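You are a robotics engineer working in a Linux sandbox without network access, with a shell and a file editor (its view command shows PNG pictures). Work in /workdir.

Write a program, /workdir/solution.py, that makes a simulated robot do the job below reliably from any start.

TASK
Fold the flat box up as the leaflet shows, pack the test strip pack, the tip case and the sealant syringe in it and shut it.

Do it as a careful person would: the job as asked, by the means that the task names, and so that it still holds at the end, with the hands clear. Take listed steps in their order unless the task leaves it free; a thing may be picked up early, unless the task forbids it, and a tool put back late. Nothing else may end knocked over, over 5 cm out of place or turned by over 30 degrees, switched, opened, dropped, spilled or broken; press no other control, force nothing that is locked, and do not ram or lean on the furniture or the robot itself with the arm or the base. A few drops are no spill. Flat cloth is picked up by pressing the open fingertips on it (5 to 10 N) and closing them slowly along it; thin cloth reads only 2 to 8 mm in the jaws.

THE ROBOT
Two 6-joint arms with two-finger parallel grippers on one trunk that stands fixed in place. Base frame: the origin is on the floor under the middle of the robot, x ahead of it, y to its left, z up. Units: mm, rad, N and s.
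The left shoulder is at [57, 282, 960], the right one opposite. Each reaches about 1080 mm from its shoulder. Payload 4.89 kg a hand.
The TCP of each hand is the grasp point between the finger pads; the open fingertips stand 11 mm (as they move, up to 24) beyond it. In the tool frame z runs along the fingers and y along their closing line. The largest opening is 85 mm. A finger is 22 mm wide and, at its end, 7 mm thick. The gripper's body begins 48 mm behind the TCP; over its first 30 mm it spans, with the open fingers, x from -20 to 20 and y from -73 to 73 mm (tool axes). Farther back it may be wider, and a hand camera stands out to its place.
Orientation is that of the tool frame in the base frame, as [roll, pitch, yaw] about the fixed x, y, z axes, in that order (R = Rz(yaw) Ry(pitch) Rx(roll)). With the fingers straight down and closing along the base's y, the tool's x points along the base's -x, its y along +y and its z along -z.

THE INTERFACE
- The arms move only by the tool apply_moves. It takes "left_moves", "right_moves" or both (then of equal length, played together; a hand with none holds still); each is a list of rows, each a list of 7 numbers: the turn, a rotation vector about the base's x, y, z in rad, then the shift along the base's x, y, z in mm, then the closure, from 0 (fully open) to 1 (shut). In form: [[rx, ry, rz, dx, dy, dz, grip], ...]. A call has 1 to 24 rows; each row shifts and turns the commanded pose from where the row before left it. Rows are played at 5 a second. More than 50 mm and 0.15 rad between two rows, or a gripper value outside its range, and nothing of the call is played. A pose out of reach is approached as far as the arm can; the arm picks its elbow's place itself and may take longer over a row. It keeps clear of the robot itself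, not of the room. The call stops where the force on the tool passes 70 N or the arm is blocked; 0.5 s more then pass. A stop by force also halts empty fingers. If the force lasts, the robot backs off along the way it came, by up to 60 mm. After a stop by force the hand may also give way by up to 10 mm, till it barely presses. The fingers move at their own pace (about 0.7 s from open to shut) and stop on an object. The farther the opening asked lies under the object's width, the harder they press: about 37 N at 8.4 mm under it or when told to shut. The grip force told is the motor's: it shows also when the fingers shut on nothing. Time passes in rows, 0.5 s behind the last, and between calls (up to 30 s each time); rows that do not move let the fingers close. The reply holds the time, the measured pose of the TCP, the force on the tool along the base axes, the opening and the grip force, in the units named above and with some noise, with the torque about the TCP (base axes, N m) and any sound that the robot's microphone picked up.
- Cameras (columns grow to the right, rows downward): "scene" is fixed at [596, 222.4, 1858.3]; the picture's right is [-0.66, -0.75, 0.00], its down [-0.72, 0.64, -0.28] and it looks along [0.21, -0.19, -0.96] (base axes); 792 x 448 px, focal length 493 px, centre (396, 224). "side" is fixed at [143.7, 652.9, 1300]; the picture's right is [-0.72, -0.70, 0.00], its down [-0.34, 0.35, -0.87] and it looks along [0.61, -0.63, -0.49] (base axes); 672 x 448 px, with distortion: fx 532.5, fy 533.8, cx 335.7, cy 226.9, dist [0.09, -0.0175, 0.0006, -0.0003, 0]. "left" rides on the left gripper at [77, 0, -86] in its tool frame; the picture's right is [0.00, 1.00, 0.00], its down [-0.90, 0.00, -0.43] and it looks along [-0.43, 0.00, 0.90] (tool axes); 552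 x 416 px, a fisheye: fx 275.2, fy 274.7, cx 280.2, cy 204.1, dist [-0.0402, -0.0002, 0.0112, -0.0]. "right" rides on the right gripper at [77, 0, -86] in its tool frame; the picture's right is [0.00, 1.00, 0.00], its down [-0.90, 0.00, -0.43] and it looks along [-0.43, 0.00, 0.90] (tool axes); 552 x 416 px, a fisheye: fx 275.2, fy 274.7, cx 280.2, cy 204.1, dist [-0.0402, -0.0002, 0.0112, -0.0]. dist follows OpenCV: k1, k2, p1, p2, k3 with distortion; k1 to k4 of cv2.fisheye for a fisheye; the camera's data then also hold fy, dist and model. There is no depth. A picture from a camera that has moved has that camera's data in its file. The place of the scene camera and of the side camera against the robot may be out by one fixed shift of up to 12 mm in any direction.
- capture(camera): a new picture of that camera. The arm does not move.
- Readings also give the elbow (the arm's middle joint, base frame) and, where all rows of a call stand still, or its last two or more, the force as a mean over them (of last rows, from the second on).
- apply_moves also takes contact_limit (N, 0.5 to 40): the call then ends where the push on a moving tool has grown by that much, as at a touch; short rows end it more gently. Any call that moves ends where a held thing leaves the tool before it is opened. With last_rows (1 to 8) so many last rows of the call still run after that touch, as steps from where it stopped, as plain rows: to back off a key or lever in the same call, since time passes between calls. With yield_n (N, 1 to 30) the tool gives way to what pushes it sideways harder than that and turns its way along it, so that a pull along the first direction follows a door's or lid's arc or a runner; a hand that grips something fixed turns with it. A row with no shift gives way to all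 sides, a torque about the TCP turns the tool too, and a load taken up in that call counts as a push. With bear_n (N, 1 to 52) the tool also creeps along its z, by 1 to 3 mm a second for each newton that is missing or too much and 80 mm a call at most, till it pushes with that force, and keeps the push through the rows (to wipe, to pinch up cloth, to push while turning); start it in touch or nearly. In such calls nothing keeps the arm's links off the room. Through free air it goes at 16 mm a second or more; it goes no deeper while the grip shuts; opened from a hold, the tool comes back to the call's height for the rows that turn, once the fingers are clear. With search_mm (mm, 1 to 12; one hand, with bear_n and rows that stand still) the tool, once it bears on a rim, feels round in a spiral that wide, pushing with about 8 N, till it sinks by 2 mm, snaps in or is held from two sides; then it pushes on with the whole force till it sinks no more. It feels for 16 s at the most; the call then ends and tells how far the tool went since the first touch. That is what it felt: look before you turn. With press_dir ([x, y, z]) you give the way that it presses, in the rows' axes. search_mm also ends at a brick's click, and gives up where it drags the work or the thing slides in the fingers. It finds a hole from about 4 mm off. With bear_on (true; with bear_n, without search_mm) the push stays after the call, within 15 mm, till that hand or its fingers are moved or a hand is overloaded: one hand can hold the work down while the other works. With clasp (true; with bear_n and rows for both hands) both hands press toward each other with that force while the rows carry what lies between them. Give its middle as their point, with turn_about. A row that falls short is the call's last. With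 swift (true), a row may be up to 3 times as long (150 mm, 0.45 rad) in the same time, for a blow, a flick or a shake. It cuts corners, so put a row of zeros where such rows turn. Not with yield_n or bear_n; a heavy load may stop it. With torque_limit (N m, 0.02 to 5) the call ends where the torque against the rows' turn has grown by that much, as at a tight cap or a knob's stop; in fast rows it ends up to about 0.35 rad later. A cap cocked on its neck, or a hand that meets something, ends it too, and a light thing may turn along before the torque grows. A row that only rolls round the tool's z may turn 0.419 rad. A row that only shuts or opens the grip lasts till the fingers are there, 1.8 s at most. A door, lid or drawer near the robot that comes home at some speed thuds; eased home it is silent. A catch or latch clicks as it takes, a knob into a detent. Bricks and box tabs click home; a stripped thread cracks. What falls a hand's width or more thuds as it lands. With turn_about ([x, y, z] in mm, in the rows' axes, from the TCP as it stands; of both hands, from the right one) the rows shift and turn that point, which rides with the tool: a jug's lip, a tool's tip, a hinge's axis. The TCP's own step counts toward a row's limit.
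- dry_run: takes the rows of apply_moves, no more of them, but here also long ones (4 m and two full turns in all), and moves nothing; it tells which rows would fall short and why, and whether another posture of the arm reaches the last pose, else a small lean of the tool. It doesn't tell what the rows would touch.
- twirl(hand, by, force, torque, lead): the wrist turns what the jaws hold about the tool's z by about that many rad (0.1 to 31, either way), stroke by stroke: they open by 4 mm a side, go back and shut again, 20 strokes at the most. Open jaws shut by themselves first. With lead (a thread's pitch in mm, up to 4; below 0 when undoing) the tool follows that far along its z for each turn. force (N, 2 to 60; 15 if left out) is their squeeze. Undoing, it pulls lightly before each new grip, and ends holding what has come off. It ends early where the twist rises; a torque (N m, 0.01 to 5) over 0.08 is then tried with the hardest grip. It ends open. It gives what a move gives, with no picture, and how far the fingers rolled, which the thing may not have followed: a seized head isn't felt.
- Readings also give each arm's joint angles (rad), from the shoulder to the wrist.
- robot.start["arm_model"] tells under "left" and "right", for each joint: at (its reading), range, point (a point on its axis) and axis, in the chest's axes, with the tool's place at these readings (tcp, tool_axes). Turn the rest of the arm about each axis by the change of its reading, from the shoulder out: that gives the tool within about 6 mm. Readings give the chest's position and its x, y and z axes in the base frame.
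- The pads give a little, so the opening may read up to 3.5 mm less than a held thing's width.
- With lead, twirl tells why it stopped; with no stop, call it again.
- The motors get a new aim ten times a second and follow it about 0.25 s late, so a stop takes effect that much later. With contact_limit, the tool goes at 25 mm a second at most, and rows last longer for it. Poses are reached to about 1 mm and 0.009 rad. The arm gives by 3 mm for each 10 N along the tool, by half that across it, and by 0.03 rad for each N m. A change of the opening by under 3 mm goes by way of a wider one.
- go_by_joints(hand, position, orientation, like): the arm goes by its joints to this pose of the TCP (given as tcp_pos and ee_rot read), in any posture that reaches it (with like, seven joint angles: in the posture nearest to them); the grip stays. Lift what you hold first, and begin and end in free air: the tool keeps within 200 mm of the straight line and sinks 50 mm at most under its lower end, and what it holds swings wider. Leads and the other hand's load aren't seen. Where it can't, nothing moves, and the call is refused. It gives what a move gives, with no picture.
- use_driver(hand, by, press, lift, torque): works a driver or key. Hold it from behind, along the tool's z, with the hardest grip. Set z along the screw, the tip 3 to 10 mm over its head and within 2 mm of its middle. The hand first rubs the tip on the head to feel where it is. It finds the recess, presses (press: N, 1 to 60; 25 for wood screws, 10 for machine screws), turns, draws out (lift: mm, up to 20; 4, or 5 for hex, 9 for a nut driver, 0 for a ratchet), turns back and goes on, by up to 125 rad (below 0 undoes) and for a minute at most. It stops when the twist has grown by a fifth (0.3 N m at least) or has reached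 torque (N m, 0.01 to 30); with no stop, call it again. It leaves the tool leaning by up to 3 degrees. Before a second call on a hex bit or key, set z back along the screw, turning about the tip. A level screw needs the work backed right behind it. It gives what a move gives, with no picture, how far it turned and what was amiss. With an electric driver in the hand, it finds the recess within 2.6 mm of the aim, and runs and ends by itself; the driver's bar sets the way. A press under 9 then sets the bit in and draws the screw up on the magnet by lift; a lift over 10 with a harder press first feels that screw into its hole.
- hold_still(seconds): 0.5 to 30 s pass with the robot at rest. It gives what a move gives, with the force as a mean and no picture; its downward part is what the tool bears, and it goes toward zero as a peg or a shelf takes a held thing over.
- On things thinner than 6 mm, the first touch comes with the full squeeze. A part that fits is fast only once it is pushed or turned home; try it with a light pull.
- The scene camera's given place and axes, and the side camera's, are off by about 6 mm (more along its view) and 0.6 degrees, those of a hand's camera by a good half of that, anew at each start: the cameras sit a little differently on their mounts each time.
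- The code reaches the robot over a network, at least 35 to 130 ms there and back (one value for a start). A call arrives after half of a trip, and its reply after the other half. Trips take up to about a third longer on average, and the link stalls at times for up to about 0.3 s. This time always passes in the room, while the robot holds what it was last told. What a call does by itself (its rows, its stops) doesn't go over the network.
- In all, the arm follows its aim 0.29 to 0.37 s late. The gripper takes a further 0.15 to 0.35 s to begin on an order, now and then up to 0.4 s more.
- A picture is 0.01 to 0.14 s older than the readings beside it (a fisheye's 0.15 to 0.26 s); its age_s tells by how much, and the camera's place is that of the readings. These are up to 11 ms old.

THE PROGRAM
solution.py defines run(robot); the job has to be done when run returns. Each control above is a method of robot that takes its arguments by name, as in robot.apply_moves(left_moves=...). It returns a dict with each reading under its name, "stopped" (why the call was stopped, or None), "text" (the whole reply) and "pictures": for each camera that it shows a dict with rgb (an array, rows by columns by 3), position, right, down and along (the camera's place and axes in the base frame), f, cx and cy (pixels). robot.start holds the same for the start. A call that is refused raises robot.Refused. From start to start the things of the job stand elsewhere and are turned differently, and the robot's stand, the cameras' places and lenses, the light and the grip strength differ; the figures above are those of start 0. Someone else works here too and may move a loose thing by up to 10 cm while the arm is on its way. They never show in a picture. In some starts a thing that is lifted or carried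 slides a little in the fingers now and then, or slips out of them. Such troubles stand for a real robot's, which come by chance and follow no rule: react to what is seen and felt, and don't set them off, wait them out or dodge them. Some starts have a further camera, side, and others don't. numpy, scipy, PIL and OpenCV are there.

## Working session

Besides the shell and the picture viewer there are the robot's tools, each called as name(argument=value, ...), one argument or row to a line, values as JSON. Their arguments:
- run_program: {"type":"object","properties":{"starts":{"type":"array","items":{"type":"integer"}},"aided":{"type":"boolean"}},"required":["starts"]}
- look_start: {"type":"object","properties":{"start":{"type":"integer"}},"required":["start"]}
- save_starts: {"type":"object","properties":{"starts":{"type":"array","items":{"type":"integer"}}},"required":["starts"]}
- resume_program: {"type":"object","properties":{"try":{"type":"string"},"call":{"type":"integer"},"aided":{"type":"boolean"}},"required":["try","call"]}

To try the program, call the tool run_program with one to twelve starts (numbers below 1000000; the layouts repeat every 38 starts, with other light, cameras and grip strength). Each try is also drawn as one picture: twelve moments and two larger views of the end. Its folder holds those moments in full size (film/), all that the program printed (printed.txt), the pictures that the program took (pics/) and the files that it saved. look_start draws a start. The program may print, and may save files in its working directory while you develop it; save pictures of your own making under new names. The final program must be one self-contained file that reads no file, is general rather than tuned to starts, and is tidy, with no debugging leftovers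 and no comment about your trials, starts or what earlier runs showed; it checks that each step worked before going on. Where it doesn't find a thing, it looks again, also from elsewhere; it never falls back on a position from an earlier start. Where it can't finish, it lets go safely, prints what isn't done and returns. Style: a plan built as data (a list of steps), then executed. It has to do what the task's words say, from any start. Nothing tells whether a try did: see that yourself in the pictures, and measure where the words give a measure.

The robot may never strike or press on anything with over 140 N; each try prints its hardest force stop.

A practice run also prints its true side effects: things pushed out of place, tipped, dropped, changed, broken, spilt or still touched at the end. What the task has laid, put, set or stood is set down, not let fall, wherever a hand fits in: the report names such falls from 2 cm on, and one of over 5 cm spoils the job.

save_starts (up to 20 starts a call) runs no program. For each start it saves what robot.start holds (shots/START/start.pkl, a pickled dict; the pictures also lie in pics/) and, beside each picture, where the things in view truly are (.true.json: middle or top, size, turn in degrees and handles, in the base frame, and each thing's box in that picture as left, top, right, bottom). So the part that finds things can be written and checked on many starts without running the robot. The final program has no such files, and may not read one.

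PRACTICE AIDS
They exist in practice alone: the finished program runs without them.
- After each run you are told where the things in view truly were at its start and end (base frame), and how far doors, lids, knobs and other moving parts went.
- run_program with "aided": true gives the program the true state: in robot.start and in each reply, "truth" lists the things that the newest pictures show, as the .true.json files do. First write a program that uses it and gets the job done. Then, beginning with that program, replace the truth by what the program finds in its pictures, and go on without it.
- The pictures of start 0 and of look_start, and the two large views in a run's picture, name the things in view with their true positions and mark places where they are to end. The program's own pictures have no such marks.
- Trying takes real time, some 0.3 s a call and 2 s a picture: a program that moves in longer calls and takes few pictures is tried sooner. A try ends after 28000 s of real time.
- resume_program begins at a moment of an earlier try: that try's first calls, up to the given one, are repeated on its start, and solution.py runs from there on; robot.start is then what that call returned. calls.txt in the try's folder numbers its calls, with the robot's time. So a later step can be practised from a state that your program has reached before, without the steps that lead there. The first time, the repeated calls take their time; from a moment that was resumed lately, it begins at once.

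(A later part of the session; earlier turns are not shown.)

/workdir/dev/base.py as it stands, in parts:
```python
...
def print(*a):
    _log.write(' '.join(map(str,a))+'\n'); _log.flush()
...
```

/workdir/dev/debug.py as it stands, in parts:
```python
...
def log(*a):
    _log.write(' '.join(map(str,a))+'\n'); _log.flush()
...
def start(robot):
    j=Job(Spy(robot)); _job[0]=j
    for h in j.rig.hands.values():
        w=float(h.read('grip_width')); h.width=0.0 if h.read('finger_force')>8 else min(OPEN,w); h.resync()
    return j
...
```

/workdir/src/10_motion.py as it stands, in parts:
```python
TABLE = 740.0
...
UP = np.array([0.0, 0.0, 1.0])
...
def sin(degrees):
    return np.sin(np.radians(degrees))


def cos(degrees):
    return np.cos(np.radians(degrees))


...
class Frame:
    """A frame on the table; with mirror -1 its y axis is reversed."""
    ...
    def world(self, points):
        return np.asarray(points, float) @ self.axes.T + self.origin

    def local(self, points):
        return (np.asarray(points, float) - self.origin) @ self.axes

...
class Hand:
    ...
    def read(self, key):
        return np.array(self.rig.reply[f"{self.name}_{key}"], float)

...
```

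View /workdir/view/a.png

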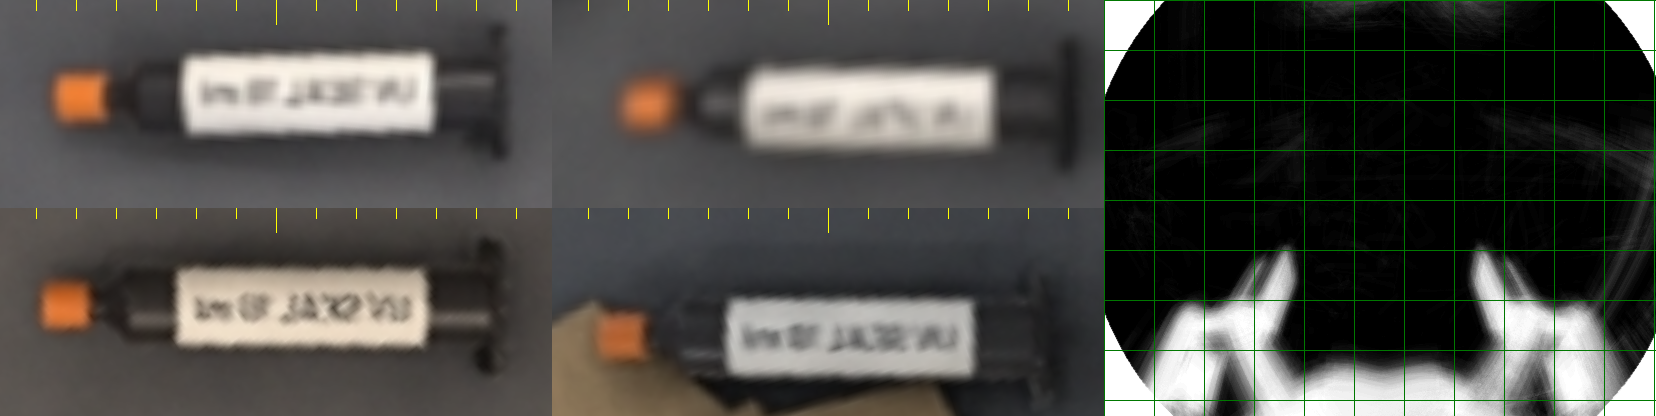

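```bash
cd /workdir && cat > src/15_box.py <<'E'
SIDE_X, EAR_Y, WALL_Y, WING_X, FLAP_Y = 96.5, 88.2, 91.5, 92.0, 315.6
WALL_HEIGHT, LID_LENGTH = 51.0, 173.1
SIGNS = {"near": -1, "far": 1}


class Panel:
    """A panel of the flat box. In the box's frame x leads away from the robot and y toward the lid."""

    def __init__(self, parent, crease, outward, outline):
        self.parent = parent
        self.crease, self.outward = np.array([*crease, 0.0]), np.array([*outward, 0.0])
        corners = np.array([(*corner, 1.5) for corner in outline])
        self.length = float(((corners - self.crease) @ self.outward).max())
        self.rim = np.vstack([np.linspace(a, b, 1 + int(np.linalg.norm(b - a) / 5), endpoint=False)
                              for a, b in zip(corners, np.roll(corners, -1, axis=0))])

    def tip(self, out, height, aside=0.0):
        """Where the shut fingertip is when its leading edge is at (out, height) from the crease."""
        return self.crease + self.outward * (out + 7.0) + UP * height + [0.0, aside, 0.0]


def cut_blank():
    def both(half):
        return half + [(-x, y) for x, y in reversed(half)]

    panels = {
        "floor": Panel(None, (0, 0), (0, 1), both([(96.5, -91.5), (96.5, 91.5)])),
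        "front wall": Panel("floor", (0, -91.5), (0, -1), both([(97.5, -91.5), (97.5, -142.6)])),
        "wall top": Panel("front wall", (0, -142.6), (0, -1), both([(95, -142.6), (95, -149.5)])),
        "inner wall": Panel("wall top", (0, -149.5), (0, -1), both(
            [(94, -149.5), (91, -199.5), (70, -199.5), (69, -202.5), (38, -202.5), (37, -199.5)])),
        "back wall": Panel("floor", (0, 91.5), (0, 1), both([(97.5, 91.5), (97.5, 142.5)])),
        "lid": Panel("back wall", (0, 142.5), (0, 1), both([(92, 142.5), (92, 315.6)])),
        "flap": Panel("lid", (0, 315.6), (0, 1), both([(86.5, 315.6), (75, 358.5)])),
    }
    for side, sign in SIGNS.items():
        def put(name, parent, crease, outward, outline):
            panels[f"{side} {name}"] = Panel(parent, *(np.multiply(part, (sign, 1)) for part in (crease, outward, outline)))

        ear = [(99.7, 88.2), (145.7, 88.2), (145.7, 128)]
        put("side", "floor", (96.5, -20), (1, 0), [(96.5, -88.2), (147.7, -88.2), (147.7, 88.2), (96.5, 88.2)])
        put("back ear", f"{side} side", (126, 88.2), (0, 1), ear + [(136, 146.5), (99.7, 146.5)])
        put("front ear", f"{side} side", (118, -88.2), (0, -1), np.multiply(ear + [(136, 148.2), (99.7, 148.2)], (1, -1)))
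        put("wing", "lid", (92, 240), (1, 0), [(92, 149), (112, 156), (127, 173), (135, 196), (135, 292), (92, 308)])
    return panels


PANELS = cut_blank()


def folded(angles):
    """The rim and the face's normal of each panel, with the creases folded up by the given angles."""
    placed, shape = {None: (np.eye(3), np.zeros(3))}, {}
    for name, panel in PANELS.items():
        rot, shift = placed[panel.parent]
        pivot = panel.crease + UP * 1.5
        bend = cv2.Rodrigues(np.cross(panel.outward, UP) * np.radians(angles.get(name, 0.0)))[0]
        rot, shift = placed[name] = rot @ bend, shift + rot @ (pivot - bend @ pivot)
        shape[name] = panel.rim @ rot.T + shift, rot[:, 2]
    return shape


def crease_point(angle, along, outside=0.0):
    """(outward, height) of a point on a panel that is folded up by angle, seen from its crease."""
    return np.array([along * cos(angle) + outside * sin(angle), 1.5 + along * sin(angle) - outside * cos(angle)])


def lid_point(wall, lid, along, outside=1.5):
    """(y, z) of a point of the lid, with the back wall and the lid folded up by these angles."""
    return crease_point(wall, WALL_HEIGHT) + crease_point(wall + lid, along, outside) + [WALL_Y, -1.5]


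E
cat > src/20_vision.py <<'E'
CELL = 2.5
CORNER = np.array([330.0, -850.0])
PLAN = np.stack(np.mgrid[0:360, 0:660], axis=-1) * CELL + CORNER
OWN_GRIPPER = np.array([(0, 416), (60, 292), (110, 292), (145, 240), (200, 232), (205, 290), (190, 335), (210, 355), (350, 355),
                        (370, 335), (355, 290), (360, 232), (415, 240), (450, 292), (500, 292), (560, 416)])


def sample(layer, pixels):
    """A picture's values at these (column, row) places; 0 outside it."""
    grid = np.asarray(pixels, np.float32).reshape(len(pixels), -1, 2)
    return cv2.remap(layer, grid, None, cv2.INTER_LINEAR).reshape(np.shape(pixels)[:-1])


def to_cells(points):
    return ((np.asarray(points)[..., :2] - CORNER) / CELL)[..., ::-1]


def paint(size, polygons):
    canvas = np.zeros(size, np.uint8)
    for polygon in polygons:
        cv2.fillPoly(canvas, [np.round(np.clip(polygon, -2000, 2000) * 8).astype(np.int32)], 1, shift=3)
    return canvas.astype(np.float32)


class View:
    """A picture, its colours taken relative to the table's grey. The mount corrects the camera's given place."""

    def __init__(self, picture, mount):
        self.picture, self.mount = picture, mount
        self.fisheye = picture.get("model") == "fisheye"
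        red, green, blue = np.log(cv2.GaussianBlur(picture["rgb"].astype(np.float32), (0, 0), 0.7) + 4).transpose(2, 0, 1)
        self.warm, self.green, self.light = red - blue, green - (red + blue) / 2, (red + green + blue) / 3
        self.free = np.ones_like(red)
        if self.fisheye:
            rows, columns = np.indices(red.shape)
            self.free = (1 - paint(red.shape, [OWN_GRIPPER])) * (np.hypot(columns - picture["cx"], rows - picture["cy"]) < 290)
        pixels = self.from_above(0.0)[100:290:4, 90:570:4]
        grey = (sample(self.free, pixels) > 0.99) & (np.abs(sample(self.warm, pixels)) < 0.3)
        for layer in (self.warm, self.green, self.light):
            layer -= np.median(sample(layer, pixels)[grey]) if grey.any() else 0.0

    def place(self):
        axes = np.array([self.picture[key] for key in ("right", "down", "along")], float)
        return self.picture["position"] + self.mount[:3] @ axes, cv2.Rodrigues(np.radians(self.mount[3:]))[0] @ axes

    def project(self, points):
        position, axes = self.place()
        x, y, z = np.moveaxis((points - position) @ axes.T, -1, 0)
        off = np.maximum(np.hypot(x, y), 1e-9)
        radius = np.arctan2(off, z) if self.fisheye else np.minimum(off / np.maximum(z, 1.0), 1.5)
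        terms = list(self.picture.get("dist", ()))[:4 if self.fisheye else 2]
        scale = radius * np.polyval([*reversed(terms), 1.0], radius ** 2) / off
        f, cx, cy = (self.picture[key] for key in ("f", "cx", "cy"))
        return np.stack([x * scale * f + cx, y * scale * self.picture.get("fy", f) + cy], axis=-1)

    def from_above(self, height):
        """For each cell of the plan of the table, where the picture shows it at this height."""
        return self.project(np.dstack([PLAN, np.full(PLAN.shape[:2], TABLE + height)]))

    def card(self):
        """1 where the picture shows card, -1 where it shows something else and 0 where it does not tell."""
        return np.clip((self.warm - 0.33) / 0.12, -1, 1) * self.free


def find_table_edge(views):
    """How far ahead the table begins: where the floor's colour gives way to the table's in all views."""
    votes = 0.0
    for view in views:
        pixels = view.from_above(0.0)[:160, 120:540]
        other = np.clip(np.abs(sample(view.warm, pixels)) / 0.2, 0, 1) + np.clip(np.abs(sample(view.light, pixels)), 0, 0.5)
        seen = sample(view.free, pixels) > 0.99
        votes = votes + np.sqrt(np.maximum(((other[:-4] - other[4:]) * (seen[:-4] & seen[4:])).sum(axis=1), 0))
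    return CORNER[0] + CELL * (np.argmax(np.convolve(votes, np.ones(3), "same")) + 2)


def search_box(views, guess, angles, yaws):
    """The pose, anywhere on the table, at which the box's shadow best covers the card in the views."""
    maps = [sample(view.card(), view.from_above(0.0)[::2, ::2]) for view in views]
    shape, best = folded(angles), (-np.inf, guess)
    for yaw in yaws:
        frame, score = Frame(guess.x, guess.y, yaw, guess.mirror), 0.0
        for view, card in zip(views, maps):
            eye = view.place()[0]
            rays = [frame.world(rim) - eye for rim, _ in shape.values()]
            shadows = [eye + ray * (eye[2] - TABLE) / np.maximum(-ray[:, 2:], 20.0) for ray in rays]
            shadow = paint((181, 181), [(to_cells(part) - to_cells(frame.origin)) / 2 + 90 for part in shadows])
            score = score + cv2.filter2D(card, -1, shadow, borderType=cv2.BORDER_CONSTANT)
        if score.max() > best[0]:
            best = score.max(), Frame(*PLAN[::2, ::2].reshape(-1, 2)[score.argmax()], yaw, guess.mirror)
    return best[1]


def rim_points(frame, angles):
    """Points all along the panels' rims, and for each the step from the board's middle to its face."""
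    shape = folded(angles).values()
    return (frame.world(np.vstack([(rim + np.roll(rim, -1, axis=0)) / 2 for rim, _ in shape])),
            np.vstack([np.tile(1.5 * normal, (len(rim), 1)) for rim, normal in shape]) @ frame.axes.T)


class Outline:
    """The points of the box's rims that border on the background in a view, and the card's edge near each."""

    def __init__(self, view, frame, angles, reach):
        self.view = view
        rims = [view.project(frame.world(rim)) for rim, _ in folded(angles).values()]
        covered = paint(view.warm.shape, rims)
        along = np.vstack([np.roll(rim, -1, axis=0) - rim for rim in rims])
        pixels = np.vstack(rims) + along / 2
        normals = along[:, ::-1] * [1, -1] / np.maximum(np.linalg.norm(along, axis=1, keepdims=True), 1e-6)
        normals *= np.where(sample(covered, pixels + 2 * normals) > 0.5, -1, 1)[:, None]
        steps = np.arange(-reach - 2, reach + 2.1, 0.5)
        lines = pixels[:, None] + steps[:, None] * normals[:, None]
        outer = sample(covered, lines)[:, (steps >= 1.5) & (steps <= 5)].max(axis=1) < 0.5
        self.expected = outer & (sample(view.free, lines).min(axis=1) > 0.99)
        warm = np.clip(sample(view.warm, lines), 0.0, 0.6)
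        drop = np.maximum(warm[:, :-8] - warm[:, 8:], 0) * (warm[:, :-8] > 0.36)
        peak = np.argmax(drop * (1 - 0.4 * np.abs(steps[4:-4]) / reach), axis=1)
        weights = np.maximum(-np.diff(warm), 0) ** 2 * (np.abs(np.arange(len(steps) - 1) - peak[:, None] - 3.5) < 6)
        edge = (weights @ (steps[:-1] + 0.25)) / np.maximum(weights.sum(axis=1), 1e-9)
        self.found = self.expected & (drop.max(axis=1) > 0.13)
        self.normals, self.edges = normals[self.found], (pixels + edge[:, None] * normals)[self.found]

    def misfit(self, points, to_face):
        """How many pixels each rim point lies outside the edge that was found for it."""
        points, to_face = points[self.found], to_face[self.found]
        return ((self.view.project(np.stack([points + to_face, points - to_face])) - self.edges) * self.normals).sum(axis=2).max(axis=0)


def fit_box(views, frame, angles, creases=(), mounts=(), reaches=(14, 7, 4, 3)):
    """Fit the box's pose, the angles of some creases and some cameras' mounts to the card's edges.

    Returns the pose, the angles and the share of the outline that agrees with the pictures.
    """
    first = np.array([frame.x, frame.y, frame.yaw, *(angles[name] for name in creases), *np.ravel(mounts)])
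    usual = np.concatenate([first[:3 + len(creases)], np.zeros(6 * len(mounts))])
    spread = np.array([15, 15, 5] + [10] * len(creases) + [1, 1, 1, 0.1, 0.1, 0.1] * len(mounts))

    def unpack(values):
        for mount, part in zip(mounts, values[3 + len(creases):].reshape(-1, 6)):
            mount[:] = part
        return Frame(*values[:3], frame.mirror), {**angles, **dict(zip(creases, values[3:]))}

    def misfits(values):
        rims = rim_points(*unpack(values))
        return np.concatenate([outline.misfit(*rims) for outline in outlines])

    values = first
    for reach in reaches:
        outlines = [Outline(view, *unpack(values), reach) for view in views]
        errors = misfits(values)
        slopes = np.array([(misfits(values + nudge) - errors) / 0.01 for nudge in 0.01 * np.eye(len(values))])
        change = np.zeros(len(values))
        for _ in range(6):
            weighted = slopes / (1 + ((errors + change @ slopes) / (reach / 4)) ** 2)
            change = np.linalg.solve(weighted @ slopes.T + np.diag(spread ** -2.0), (usual - values) / spread ** 2 - weighted @ errors)
        values = values + change
    agreeing = (np.abs(misfits(values)) < 2.0).sum()
    return *unpack(values), agreeing / max(30, sum(outline.expected.sum() for outline in outlines))


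class Thing:
    """One of the things to pack: its size, and the size of the patch of colour that it is known by."""

    def __init__(self, name, length, width, patch, colours):
        self.name, self.length, self.width, self.patch, self.colours = name, length, width, patch, colours

    def spot(self, view, edge):
        """(doubt, pose) for the patch in the view that is most like this thing, or None."""
        pixels = view.from_above(11.0)
        usable = (sample(view.free, pixels) > 0.99) & (PLAN[..., 0] > edge - 40)
        sightings = []
        for colour in self.colours(view):
            mask = (sample(colour.astype(np.float32), pixels) > 0.5) & usable
            mask = cv2.morphologyEx(mask.astype(np.uint8), cv2.MORPH_CLOSE, np.ones((3, 3), np.uint8))
            for contour in cv2.findContours(mask, cv2.RETR_EXTERNAL, cv2.CHAIN_APPROX_NONE)[0]:
                points = (contour[:, 0, ::-1] * CELL + CORNER).astype(np.float32)
                middle, size, yaw = cv2.minAreaRect(points)
                ratios = (np.sort(size)[::-1] + CELL / 2) / self.patch
                if 0.75 < ratios[0] < 1.6 and 0.4 < ratios[1] < 2.0:
                    pose = self.settle(view, Frame(*middle, yaw + (0 if size[0] > size[1] else 90)))
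                    unfilled = 1 - cv2.contourArea(cv2.convexHull(points)) / np.prod(size)
                    away = np.linalg.norm(view.place()[0][:2] - middle) / 1000
                    sightings += [(np.abs(np.log(ratios)).sum() + unfilled + away, pose)] if pose else []
        return min(sightings, key=lambda sighting: sighting[0], default=None)

    def settle(self, view, patch):
        return patch

    def footprint(self, pose):
        return pose.world([(x * self.length / 2, y * 22.0, 0) for x in np.linspace(-1, 1, 9) for y in (-1, 1)])


class Syringe(Thing):
    def settle(self, view, patch):
        """A label is the syringe's if the barrel is dark at both its ends and the orange cap lies beyond one."""
        def level(layer, first, last, share):
            points = [(x, y, 11) for x in np.linspace(first, last, 7) for y in (-6, -3, 0, 3, 6)]
            return np.percentile(sample(layer, view.project(patch.world(points))), share)

        contrast = level(view.light, -25, 25, 80) - max(level(view.light, s * 36, s * 44, 30) for s in (-1, 1))
        orange, end = max((level(view.warm, s * 52, s * 62, 85), s) for s in (-1, 1))
        if contrast > 0.6 and orange > 0.75:
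            return Frame(*patch.world((end * 4, 0, 0))[:2], patch.yaw)
        return None


STRIPS = Thing("test strip pack", 110, 45, (110, 45), lambda view: [view.warm < -0.35, view.warm < -0.2])
CASE = Thing("tip case", 70, 44, (70, 44), lambda view: [view.green > 0.27])
SYRINGE = Syringe("sealant syringe", 112, 20, (62, 20),
                  lambda view: [(view.light > level) & (np.abs(view.warm) < 0.3) for level in (0.1, 0.3, 0.5)])
THINGS = (STRIPS, CASE, SYRINGE)


E
cat > dev/lib.py <<'E'
import glob,pickle,json,time
exec(''.join(open(f).read() for f in sorted(glob.glob('/workdir/src/[012]*.py'))))
np.set_printoptions(precision=1,suppress=True,linewidth=200)
def load(png):
    p=json.load(open(png[:-4]+'.json')); p['rgb']=cv2.imread(png)[...,::-1].copy(); p['position']=np.array(p['position']); return p
def draw(v,f,a,sc=1):
    im=cv2.resize(v.picture['rgb'][...,::-1].copy(),None,fx=sc,fy=sc)
    o=Outline(v,f,a,3); P,_=rim_points(f,a); uv=v.project(P); e=np.full(len(P),9.); e[o.found]=o.misfit(P,_)
    for q,x,m in zip(uv,o.expected,e):
        if x: cv2.circle(im,tuple(int(round((t+.5)*sc-.5)) for t in q),1,(0,255,0) if abs(m)<2 else (0,0,255),-1)
    return im
def mont(ims,c=3,fn='/workdir/view/a.png'):
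    h=max(i.shape[0] for i in ims); w=max(i.shape[1] for i in ims)
    ims=[cv2.copyMakeBorder(i,0,h-i.shape[0],0,w-i.shape[1],0) for i in ims]
    while len(ims)%c: ims.append(ims[0]*0)
    cv2.imwrite(fn,np.vstack([np.hstack(ims[i:i+c]) for i in range(0,len(ims),c)]))
E
cat > dev/x.py <<'E'
exec(open('/workdir/dev/lib.py').read())
for s in range(38):
    st=pickle.load(open(f'shots/{s}/start.pkl','rb')); t0=time.time()
    T={t['name']:t for t in json.load(open(f'shots/{s}/pics/000_scene.true.json'))['things']}
    V=[View(st['pictures'][c],np.zeros(6)) for c in ('left','right','scene')]
    e=find_table_edge(V); es=[find_table_edge([v])-e for v in V]
    f=search_box(V,Frame(700,0),{},range(0,360,5)); f,_,q=fit_box(V[:2],f,{})
    b=T['flat box']; o=f'{s} e{e:.0f} {np.array(es)} dx{b["centre"][0]-e:.0f} {np.array([f.x-b["centre"][0],f.y-b["centre"][1],(f.yaw-b["yaw"]+180)%360-180])} q{q:.2f}'
    for th in THINGS:
        r=[x for x in (th.spot(v,e) for v in V) if x]; t=T.get(th.name)
        if not r or not t: o+=' NONE'; continue
        d,p=min(r,key=lambda x:x[0]); o+=f' |{len(r)} {d:.1f} {np.hypot(p.x-t["centre"][0],p.y-t["centre"][1]):.0f},{(p.yaw-t["yaw"]-90*(th is SYRINGE)+90)%180-90:.0f}'
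    print(o)
print(time.time()-t0)
E
python3 dev/x.py; cat runs/033_start2/pics/428_right.json
```

```text
0 e598 [  7.5 -10.   -2.5] dx214 [ 2.1 -0.8  0.3] q0.73 |3 0.4 5,0 |3 1.0 7,-1 |2 0.6 3,-0
1 e450 [-5.   5.   2.5] dx243 [-6.1 -0.2  0.2] q0.65 |1 0.5 7,-0 |3 0.9 2,0 |3 0.1 4,0
2 e448 [-2.5  0.   7.5] dx278 [-3.2  0.5  0.2] q0.92 |1 0.6 7,1 |3 0.7 1,0 |3 0.1 3,-0
3 e548 [ 2.5  0.  -7.5] dx176 [-1.5 -4.1 -0.2] q0.98 |2 0.4 4,-0 |2 0.4 3,-1 |2 0.5 3,1
4 e450 [ 0.   0.  -2.5] dx163 [ 0.1 -2.6  0.1] q1.00 |2 0.5 2,-0 |3 0.3 2,-2 |2 0.2 7,-0
5 e548 [ 0.   0.  -2.5] dx226 [-0.9  2.2 -0.8] q0.98 |2 0.7 4,1 |3 0.8 11,0 |3 0.3 4,-1
6 e450 [ 0.   2.5 -2.5] dx183 [-0.7 -5.6  0. ] q0.89 |2 0.8 3,-0 |3 0.4 7,1 |3 0.2 8,1
7 e495 [ 2.5 -5.   0. ] dx265 [-4.7 -2.4  0.2] q0.89 |3 1.0 10,0 |2 1.0 7,-1 |2 0.2 9,-1
8 e592 [ 5.   0.  -2.5] dx206 [-4.4 -4.2 -2.5] q0.43 |1 0.9 13,0 |3 0.4 7,-0 |2 0.4 6,2
9 e542 [-2.5  2.5  0. ] dx252 [-6.4 -1.9 -0.3] q0.99 |1 0.8 16,-0 |3 0.7 12,1 |2 0.3 4,2
10 e498 [ 2.5  5.  -5. ] dx152 [ 1.7  0.2 -0.5] q0.73 |3 0.9 6,-0 |3 0.8 10,-2 |2 0.5 11,0
11 e542 [ 0.   2.5 17.5] dx190 [-3.3  0.1 -0.5] q0.87 |2 0.9 9,0 |3 0.9 17,1 |2 0.3 3,1
12 e500 [0. 0. 5.] dx266 [-3.6 -3.5 -0.5] q0.75 |3 0.5 1,1 |3 0.6 9,-0 |2 0.3 6,-2
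13 e495 [ 2.5  0.  -2.5] dx229 [-2.6  1.6  0.1] q0.72 |2 0.8 9,1 |3 0.6 6,0 |3 0.3 3,1
14 e508 [ -2.5   0.  -20. ] dx268 [4.2 1.8 0.1] q0.92 |2 0.7 14,1 |3 0.4 7,0 |3 0.1 6,1
15 e498 [ 5.  0. -5.] dx200 [-0.8 -3.3 -0.7] q0.89 |2 0.7 4,-0 |3 0.7 12,-0 |1 0.5 17,-3
16 e450 [-2.5  7.5 -2.5] dx220 [-1.8 -0.4  0.6] q0.80 |2 0.5 3,0 |2 0.2 6,0 |3 0.2 8,1
17 e450 [ 2.5 -5.   0. ] dx254 [-4.2 -0.5 -0.4] q0.79 |2 0.6 12,1 |3 0.7 5,-1 |3 0.2 5,-0
18 e598 [ 0.   0.  17.5] dx138 [-1.8 -0.2  0.2] q0.91 |2 0.6 794,-57 |2 0.8 18,1 |3 0.4 19,-1
19 e545 [ 0.   0.  17.5] dx203 [-3.6 -0.3 -0.3] q0.81 |2 0.7 4,-1 |3 0.9 28,2 |3 0.3 19,1
20 e448 [ 2.5  7.5 -5. ] dx260 [1.3 0.9 0.6] q0.81 |2 0.9 936,-72 |3 0.5 2,-1 |3 0.3 5,0
21 e550 [ 2.5 -7.5  2.5] dx232 [ 0.3  6.6 -0.4] q0.72 |2 0.6 10,-1 |3 0.8 4,1 |2 0.3 3,-1
22 e498 [ 2.5  0.  -7.5] dx228 [-1.4 -0.   0.1] q0.79 |3 0.8 7,1 |2 0.9 13,-0 |3 0.3 7,2
23 e545 [ 0.  -5.   2.5] dx196 [-3.8  2.6 -0.4] q0.77 |2 1.2 8,-1 |3 0.7 5,-0 |3 0.4 5,0
24 e548 [ 2.5  2.5 -2.5] dx182 [2.  8.7 0.1] q0.68 |2 1.1 9,1 |3 0.6 5,1 |3 0.3 5,0
25 e500 [-5.   0.   7.5] dx214 [-1.7 -4.5  0.2] q0.98 |2 0.4 5,0 |3 0.7 18,35 |3 0.2 1,2
26 e498 [0. 0. 0.] dx202 [-1.5  2.1 -0.2] q0.90 |2 0.6 6,0 |3 0.3 2,-0 |2 0.4 3,1
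27 e498 [ 0.   0.  -2.5] dx240 [-5.5 -1.1  0.2] q0.93 |2 0.9 18,-1 |3 0.6 5,2 |2 0.3 5,1
28 e550 [-5.  5.  0.] dx191 [ 1.  -2.8  0.1] q0.71 |2 0.8 5,1 |2 0.4 4,1 |3 0.2 5,1
29 e548 [-2.5  0.   0. ] dx226 [-2.8  1.9  0.3] q0.89 |3 0.7 4,-1 |3 0.4 2,-0 |2 0.7 3,-1
30 e500 [  0.    0.  -22.5] dx192 [-0.5  3.5  0.5] q0.79 |2 0.8 7,0 |3 0.6 17,1 |1 0.6 21,1
31 e498 [-2.5  2.5 -2.5] dx236 [-3.6 -2.7  0. ] q0.92 |2 0.5 5,1 |3 0.7 9,-0 |3 0.3 3,-1
32 e592 [ 0.  -2.5  5. ] dx168 [-6.7  0.1 -0.1] q0.81 |1 0.7 6,-0 |3 1.1 1,-0 |2 0.5 5,-0
33 e550 [ 0.  -2.5 -2.5] dx237 [-1.1 -2.6 -0.2] q0.99 |2 0.4 3,0 |3 0.3 2,-1 |1 0.4 2,-1
34 e600 [0.  0.  2.5] dx211 [-2.7  1.3 -0.9] q0.78 |2 1.0 14,-0 |2 0.8 9,0 |2 0.5 11,1
35 e598 [  0.  -12.5   5. ] dx210 [-0.9 -0.5 -0.5] q0.98 |2 1.0 5,-0 |2 0.8 10,2 |3 0.4 7,1
36 e595 [  0.   0. -20.] dx173 [-2.8  0.  -0.1] q0.98 |3 0.6 23,0 |3 0.9 7,-1 |3 0.5 4,-0
37 e448 [ 0.   7.5 -5. ] dx186 [ 1.3  3.3 -0.1] q0.63 |2 0.6 7,-1 |3 0.9 9,-0 |1 0.4 14,0
1.2594878673553467
{"position": [633.2, -362.1, 967.5], "right": [-1.0, 0.0012, -0.0012], "down": [-0.0003, 0.5661, 0.8244], "along": [0.0017, 0.8244, -0.5661], "f": 275.2, "cx": 280.2, "cy": 204.1, "fy": 274.7, "dist": [-0.0402, -0.0002, 0.0112, -0.0], "model": "fisheye", "age_s": 0.242}
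```

```bash
cd /workdir && sed -i 's/"same")) + 2)/"same")) + 2.8)/' src/20_vision.py && cat > dev/x.py <<'E'
exec(open('/workdir/dev/lib.py').read())
ims=[]
for s in range(38):
    st=pickle.load(open(f'shots/{s}/start.pkl','rb'))
    T={t['name']:t for f in glob.glob(f'shots/{s}/pics/*.true.json') for t in json.load(open(f))['things']}
    P={th:Frame(*T[th.name]['centre'][:2],T[th.name]['yaw']+90*(th is SYRINGE)) for th in THINGS}
    gap=np.linalg.norm(CASE.footprint(P[CASE])[:,None]-SYRINGE.footprint(P[SYRINGE]),axis=2).min()
    r=[int(np.hypot(p.x-60,abs(p.y)-420)) for p in P.values()]
    l=T.get('leaflet'); d=None
    if l:
        lf=Frame(*l['centre'][:2],l['yaw']+90); q=np.array([lf.local(p.origin) for p in P.values()])
        d=np.hypot(np.maximum(abs(q[:,0])-75,0),np.maximum(abs(q[:,1])-210,0)).astype(int)
    if gap<35 or max(r)>900 or d is None or min(d)<120: print(s,'gap',int(gap),r,d,l and (l['centre'][:2],l['yaw']))
    v=View(st['pictures']['scene'],np.zeros(6))
    im=cv2.remap(v.picture['rgb'][...,::-1].copy(),v.from_above(0)[::-2,::-2].astype('f4'),None,1)
    for y in (-600,600): cv2.line(im,(int((800-y)/5),0),(int((800-y)/5),180),(0,255,255))
    cv2.putText(im,str(s),(3,15),0,0.5,(0,255,255),1); ims.append(im)
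mont(ims,5)
E
python3 dev/x.py
```

```text
0 gap 67 [650, 866, 748] None None
1 gap 312 [591, 848, 473] None None
2 gap 178 [572, 774, 527] None None
3 gap 142 [640, 538, 771] None None
5 gap 33 [627, 773, 656] None None
6 gap 103 [559, 476, 616] None None
7 gap 246 [821, 894, 553] None None
8 gap 114 [680, 614, 700] None None
9 gap 168 [698, 852, 629] None None
10 gap 101 [586, 738, 601] None None
11 gap 144 [677, 833, 633] None None
12 gap 26 [633, 777, 660] None None
13 gap 156 [582, 786, 560] None None
14 gap 80 [717, 674, 581] None None
15 gap 50 [644, 787, 677] None None
16 gap 41 [635, 529, 492] None None
17 gap 119 [565, 705, 500] None None
18 gap 100 [710, 904, 707] None None
19 gap 216 [677, 875, 587] None None
20 gap 27 [741, 630, 605] None None
21 gap 93 [569, 762, 607] None None
22 gap 233 [659, 884, 571] None None
23 gap 78 [730, 612, 711] None None
24 gap 94 [692, 769, 612] None None
25 gap 168 [547, 779, 516] None None
26 gap 53 [714, 508, 648] None None
27 gap 151 [758, 759, 547] None None
28 gap 54 [590, 608, 567] None None
29 gap 267 [864, 594, 918] None None
30 gap 66 [586, 704, 773] None None
31 gap 58 [634, 732, 583] None None
32 gap 40 [626, 841, 737] None None
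33 gap 29 [620, 558, 641] None None
34 gap 81 [795, 911, 812] None None
35 gap 62 [765, 668, 611] None None
36 gap 73 [733, 904, 744] None None
37 gap 149 [583, 735, 573] None None
```

View /workdir/view/a.png

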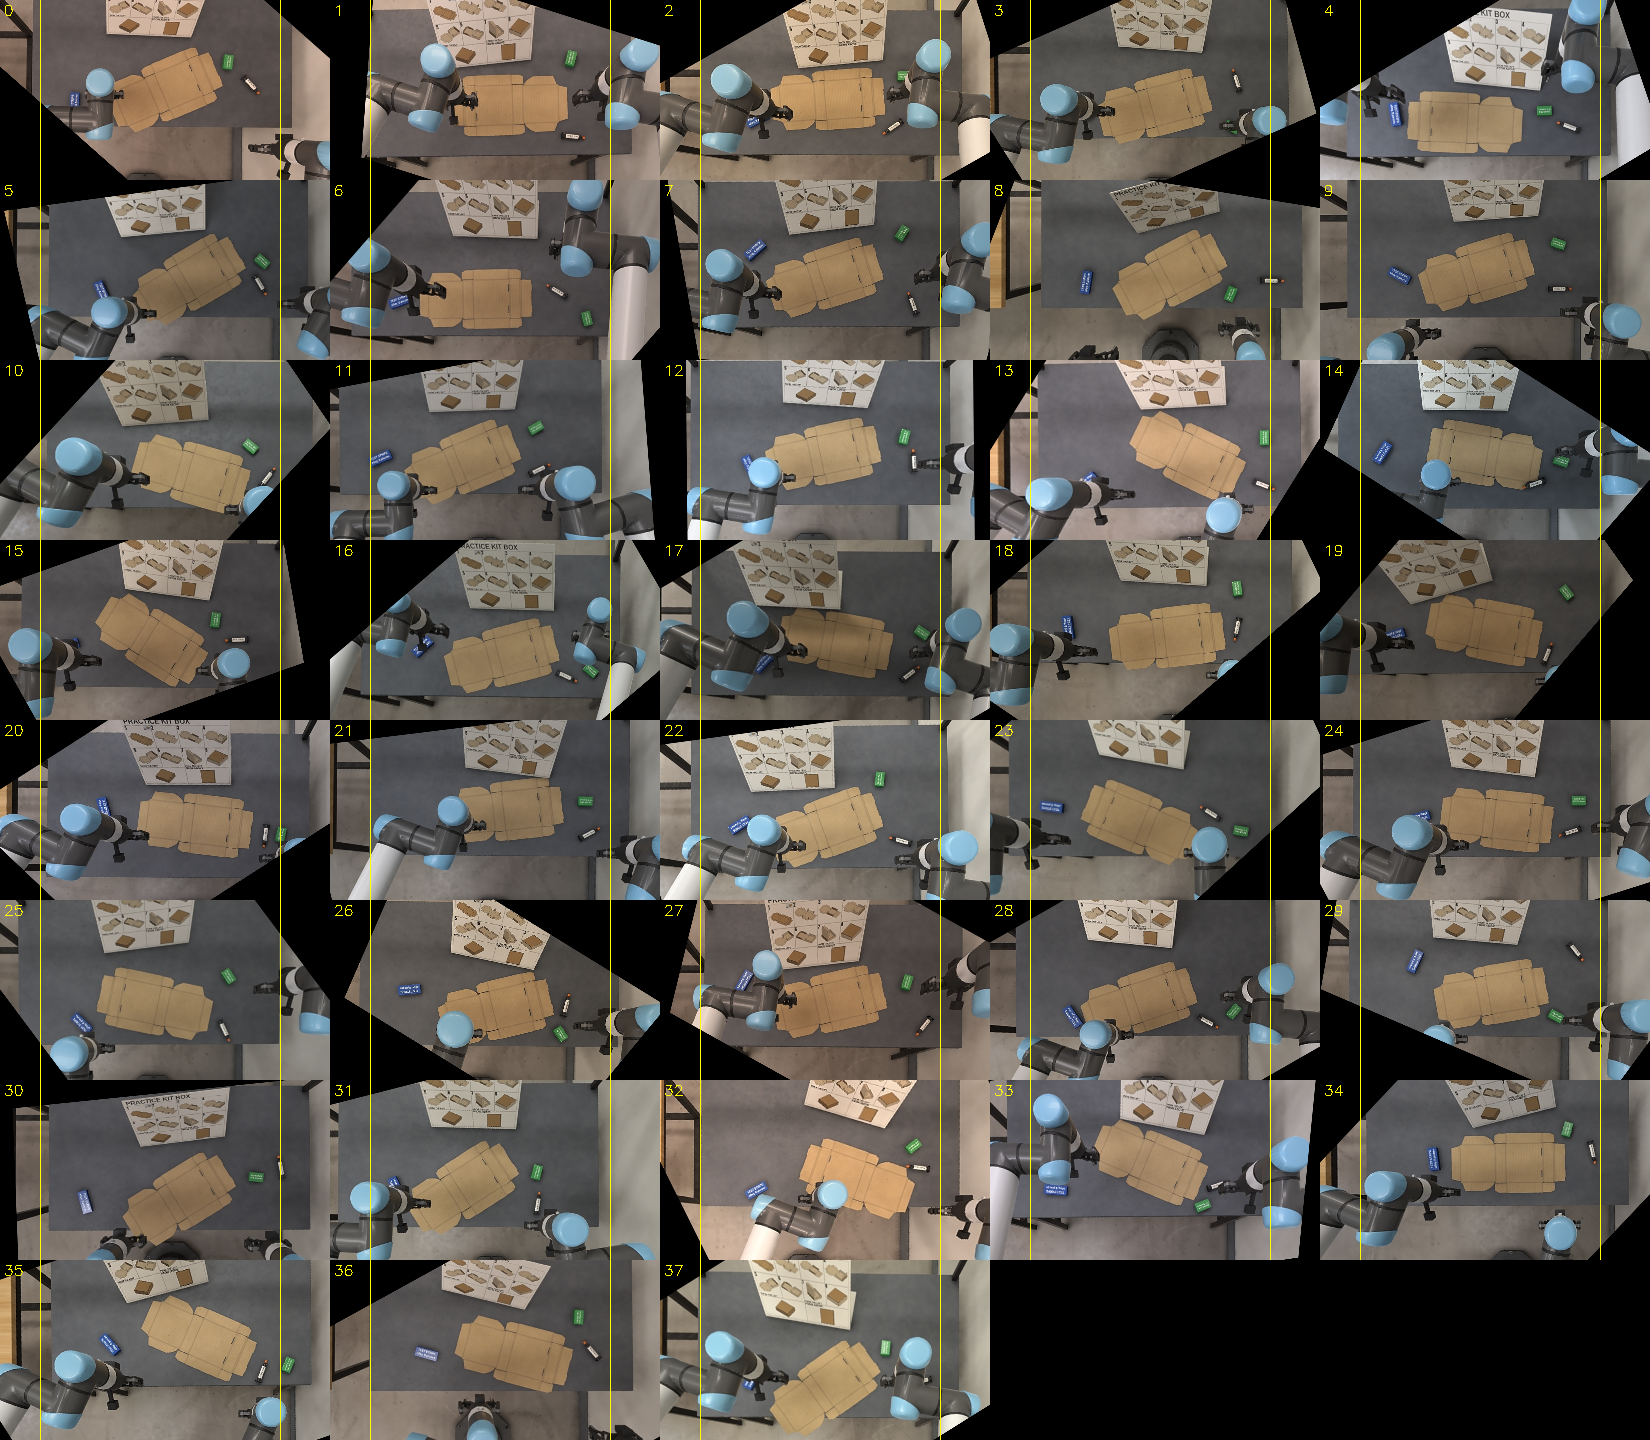

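```bash
cd /workdir && for r in 018 019 020 021 022 023; do echo "--- $r"; sed -n '/^def run/,/^_run/p' runs/${r}_start2/solution.py | grep -v "^_run\|^def run\|j=start\|F,L="; done; grep -E "=" runs/018_start2/log.txt | cut -c1-110 | head -24; echo; grep -E "=" runs/021_start2/log.txt | cut -c1-120; grep -E "=|click" runs/02[23]_start2/log.txt -h| cut -c1-120
```

```text
--- 018
    fw=Panel((0,-91.5),(0,-1),108,11)
    j.loosen(F,fw,via=[(-140,-150)],top=56); true_box(j)
    j.pinch_side(F,-1,-50)
    j.unhold(L); true_box(j)
    j.pin_ears(L,1,51)
    F.move(j.box,j.at(F),width=30,settle=3)
    j.hop(F,fw.tip(114,8),width=0,via=[(-100,-150)])
    j.swing(F,fw,90,2,16)
    for w,r in ((92,105),(92,120),(92,135),(92,150),(92,165),(92,180),(92,195),(92,210),(92,225),(92,240),(92,255),(92,265),(90,270),(88,270),(86,270)):
        F.move(j.box,j.roof_point(w,r),step=5,settle=2)
        if r in (180,225): cap(j,'right')
    cap(j,'right','side')
--- 019
    j.roll_wall(F)
    cap(j,'right')
    F.move(j.box,j.at(F),width=40,settle=4)
    j.unhold(L); j.park(L); j.hop(F,(0,-60,150))
    cap(j,'right','side','scene')
--- 020
    j.roll_wall(F)
    cap(j,'right')
    F.move(j.box,j.at(F),width=40,settle=4)
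    j.unhold(L); j.park(L); j.hop(F,(0,-60,150))
    cap(j,'right','side','scene')
--- 021
    j.roll_wall(F)
    cap(j,'right')
    F.move(j.box,j.at(F),width=40,settle=4)
    j.unhold(L); j.park(L); j.hop(F,(0,-60,150))
    cap(j,'right','side','scene')
--- 022
    def show(t): log('   >',t,j.box.local(F.measured_tip()),F.force(j.box),F.read('wrist_torque')*1000,F.read('grip_width'),F.read('finger_force'),ang(j,'front wall','wall top','inner wall'))
    show('start')
    for i in range(4): F.wait(10); show('wait')
    cap(j,'right','side')
    p=j.at(F)
    for l in (-4,-8,-4,0,4,0):
        F.move(j.box,p,tool(0,0,l),step=3,settle=5); show(l)
    for i in range(4):
        F.move(j.box,p,width=float(F.read('grip_width'))+3.5,settle=4); show('open')
        F.move(j.box,p,width=0,settle=7); show('shut')
    cap(j,'right','side')
--- 023
    F.move(j.box,j.at(F),width=30,settle=4)
    j.hop(F,(0,-86,62),width=0,height=75)
    F.move(j.box,(0,-86,55),step=2)
    j.press(F,20); j.unhold(F)
    j.unhold(L); j.park(L); j.hop(F,(0,-60,150)); cap(j,'right','scene'); true_box(j)
    j.hold(F,0,150,45); true_box(j)
    fl=Panel((0,315.6),(0,1),43,12)
    j.fold(L,fl,170)
    for s in (-1,1):
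        j.loosen(L,Panel((s*92,240),(s,0),43,11),via=[(s*140,330)])
        p=Panel((s*92,278),(s,0),43,11)
        L.move(j.box,p.tip(47,4))
        arc=j.swing(L,p,160,20,12)
        L.move(j.box,arc[-3:3:-2]+[p.tip(43,25)],step=20,settle=0)
        j.hop(L,(s*140,330,100),tool(-90))
    j.unhold(F)
    cap(j,'side','scene')
#6 259s r -0,-204,-0 F -1,-12,3 w0 box=(637,-92,741,0,0) 
#7 265s r -1,-188,48 F 2,-7,2 w0 IW=14 WT=16 FW=13 
#8 269s r -1,-153,86 F -0,0,0 w0 WT=1 IW=0 FW=1 
#13 285s r -1,-188,48 F 1,-4,0 w0 box=(637,-91,741,0,0) IW=11 WT=14 FW=17 LFE=89 
#14 289s r -2,-154,86 F 1,-2,-0 w0 IW=9 WT=11 FW=48 
#15 293s r -1,-210,3 F -0,-1,-0 w0 IW=0 WT=2 FW=20 
#16 296s r 1,-205,1 F -2,-16,6 w0 pack=(616,327,749,-71,0) FW=19 
#17 301s r -1,-187,48 F 1,-1,-0 w0 IW=3 WT=5 FW=36 
#18 306s r -2,-154,87 F -1,-2,2 w0 IW=6 WT=9 FW=54 
#19 309s r -1,-208,5 F 0,-1,1 w0 IW=0 WT=2 FW=23 
#24 320s r -83,-50,23 F -2,-0,2 w57 LS=74 
#25 322s r -97,-51,23 F -2,1,-1 w10 LS=85 
#26 325s r -97,-51,23 F 1,-0,1 w3 LS=89 
#27 328s l -5,72,15 F -0,0,-0 w85 box=(637,-91,742,0,0) LS=90 
#31 336s l 38,89,78 F -0,1,-0 w85 box=(637,-91,741,0,0) 
#33 340s l 28,88,62 F -1,-0,4 w86 RS=62 
#34 342s l 17,89,58 F 1,0,2 w85 RBE=88 RS=70 
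#35 344s l 6,88,52 F 0,-0,2 w85 RBE=89 RS=79 
#36 346s l -2,88,46 F 1,0,3 w85 RS=86 
#37 348s l -3,88,43 F -0,-0,9 w87 LBE=89 RS=89 
#38 350s r -97,-51,23 F 0,0,1 w30 LS=92 RBE=90 RS=92 
#44 367s r 2,-99,93 F -1,-1,-0 w0 box=(637,-91,744,0,2) IW=5 WT=8 BW=2 LBE=90 RBE=91 FW=86 LFE=90 
#45 369s r 2,-85,97 F 1,-2,1 w0 box=(637,-91,747,0,3) IW=7 WT=11 BW=3 LBE=91 RBE=92 FW=90 
#46 371s r 1,-77,93 F -0,-4,2 w0 IW=12 WT=19 

#1 376s r -1,-57,69 F 2,-1,3 w0 WT=58 
#2 377s r -1,-62,69 F 0,-0,3 w12 IW=10 WT=61 
#3 379s r -1,-68,68 F -1,-1,2 w24 WT=62 
#4 380s r 0,-74,69 F 0,1,4 w36 IW=9 WT=63 
#5 381s r -1,-80,69 F 1,-0,3 w48 IW=8 WT=62 
#6 384s r -0,-80,42 F -2,1,5 w48 WT=72 IW=43 
#7 387s r -0,-83,17 F 1,2,4 w48 IW=46 WT=97 
#8 389s r -0,-77,15 F 1,2,2 w36 IW=47 WT=98 
#9 390s r -0,-79,14 F 1,-2,-0 w30 IW=54 
#10 392s r -0,-81,14 F -0,3,0 w24 pack=(616,328,749,-71,0) IW=62 FW=89 WT=97 LBE=90 
#11 393s r -1,-85,15 F -2,2,2 w23 box=(637,-93,742,0,0) IW=66 WT=94 LBE=87 RBE=87 
#12 395s r -1,-86,14 F -2,3,1 w23 box=(637,-94,742,0,0) IW=68 WT=93 LBE=86 RBE=86 
#14 397s r -0,-87,14 F 0,1,1 w40 box=(637,-94,741,0,0) IW=59 WT=92 LBE=85 
#15 400s l -3,87,65 F 1,-0,-1 w85 box=(637,-97,741,0,0) IW=58 FW=88 WT=90 LBE=84 RBE=85 RS=89 LS=89 
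#16 401s l -2,86,99 F 0,0,0 w85 box=(637,-97,742,0,0) WT=89 
#17 405s l -40,401,160 F -1,0,0 w85 box=(636,-101,741,0,0) IW=61 WT=84 RFE=89 LFE=89 
#18 406s l -39,401,160 F -1,0,-0 w85 box=(636,-103,741,0,0) IW=59 WT=82 RS=88 LS=88 
#21 411s r 1,-87,99 F 1,-0,-0 w42 box=(637,-106,821,0,4) IW=58 FW=87 WT=79 BW=-3 
#22 412s r 2,-60,150 F -1,-1,0 w42 box=(639,-79,872,0,3) LID=-2 
#24 415s r -1,-59,149 F -0,-0,-0 w42 box=(636,-77,872,0,3) 
#25 417s r -0,-60,151 F -0,-0,-1 w42 box=(636,-78,874,0,3) 
#1 399s r -0,-83,15 F -2,-1,2 w21 IW=74 WT=89 LBE=85 
#2 401s r -0,-83,14 F 0,-2,2 w21 IW=76 WT=87 
#3 404s r -0,-83,14 F 0,-3,2 w20 IW=78 WT=86 
#4 407s r -0,-83,14 F -2,-2,2 w20 IW=80 WT=85 LBE=86 
#5 cap  WT=84
#7 409s r 0,-84,15 F 0,-7,2 w16 box=(637,-93,741,0,0) IW=93 WT=76 RBE=88 
#8 411s r -0,-84,15 F -2,-5,2 w13 box=(637,-92,741,0,0) IW=105 FW=90 WT=70 LBE=88 RBE=89 
#9 414s r -0,-85,14 F 2,-5,2 w12 box=(637,-91,741,0,0) IW=107 
#10 416s r -0,-85,14 F -0,-6,2 w9 box=(637,-90,741,0,0) IW=110 LBE=90 RBE=90 
#11 418s r 1,-83,15 F 0,-3,2 w11 box=(637,-88,742,0,1) pack=(615,329,749,-71,0) IW=109 WT=71 BW=1 LBE=92 RBE=93 
#12 420s r -1,-83,14 F -1,-0,-0 w9 box=(636,-89,742,0,0) pack=(616,329,749,-71,0) IW=110 BW=0 RBE=92 
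#13 422s r -1,-83,14 F -0,0,0 w12 box=(636,-89,741,0,0) IW=106 WT=72 
#14 425s r -1,-83,14 F -1,-1,0 w9 box=(636,-89,742,0,0) IW=107 WT=73 
#15 428s r -1,-83,14 F -1,0,1 w12 box=(636,-89,741,0,0) IW=105 WT=74 
#16 430s r -1,-83,14 F 1,0,5 w9 IW=106 
#17 432s r -1,-82,13 F 0,0,-0 w12 IW=104 WT=75 
#18 435s r -1,-83,15 F -1,-2,0 w9 box=(636,-89,742,0,0) IW=105 
#19 437s r -0,-84,15 F -0,0,-0 w12 box=(636,-89,741,0,0) IW=104 
#20 439s r -1,-83,15 F -1,3,0 w10 box=(636,-89,742,0,0) IW=105 WT=76 
#1 442s r 0,-88,15 F 0,0,0 w30 box=(636,-89,741,0,0) IW=103 
#2 443s r 1,-88,73 F -0,0,0 w30 LBE=91 RBE=91 
#4 446s r 1,-86,61 F -0,0,-0 w0 IW=102 
#5 448s r -1,-85,61 F -0,-0,-0 w0 WT=77 
#8 453s r -1,-86,54 F -5,-1,19 w0 WT=84 IW=95 heard: click, click
#9 455s r -1,-86,54 F -3,1,22 w0 WT=85 IW=94 
#10 456s r -1,-86,54 F 2,-0,19 w0 WT=86 IW=93 
#12 462s l -1,87,63 F -0,-1,0 w86 box=(636,-89,742,0,0) LBE=89 RBE=89 LS=89 RS=89 
#27 484s r -0,150,3 F -0,-1,3 w85 box=(636,-89,741,0,0) 
#32 494s l -2,372,18 F -2,0,3 w0 pack=(615,329,749,-71,0) stops so far: 1, the hardest at 70 N stopped in row 7 (left ha
#33 496s l -1,372,18 F 0,0,0 w0 pack=(616,332,749,-71,0) stops so far: 1, the hardest at 70 N stopped in row 3 (left han
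```

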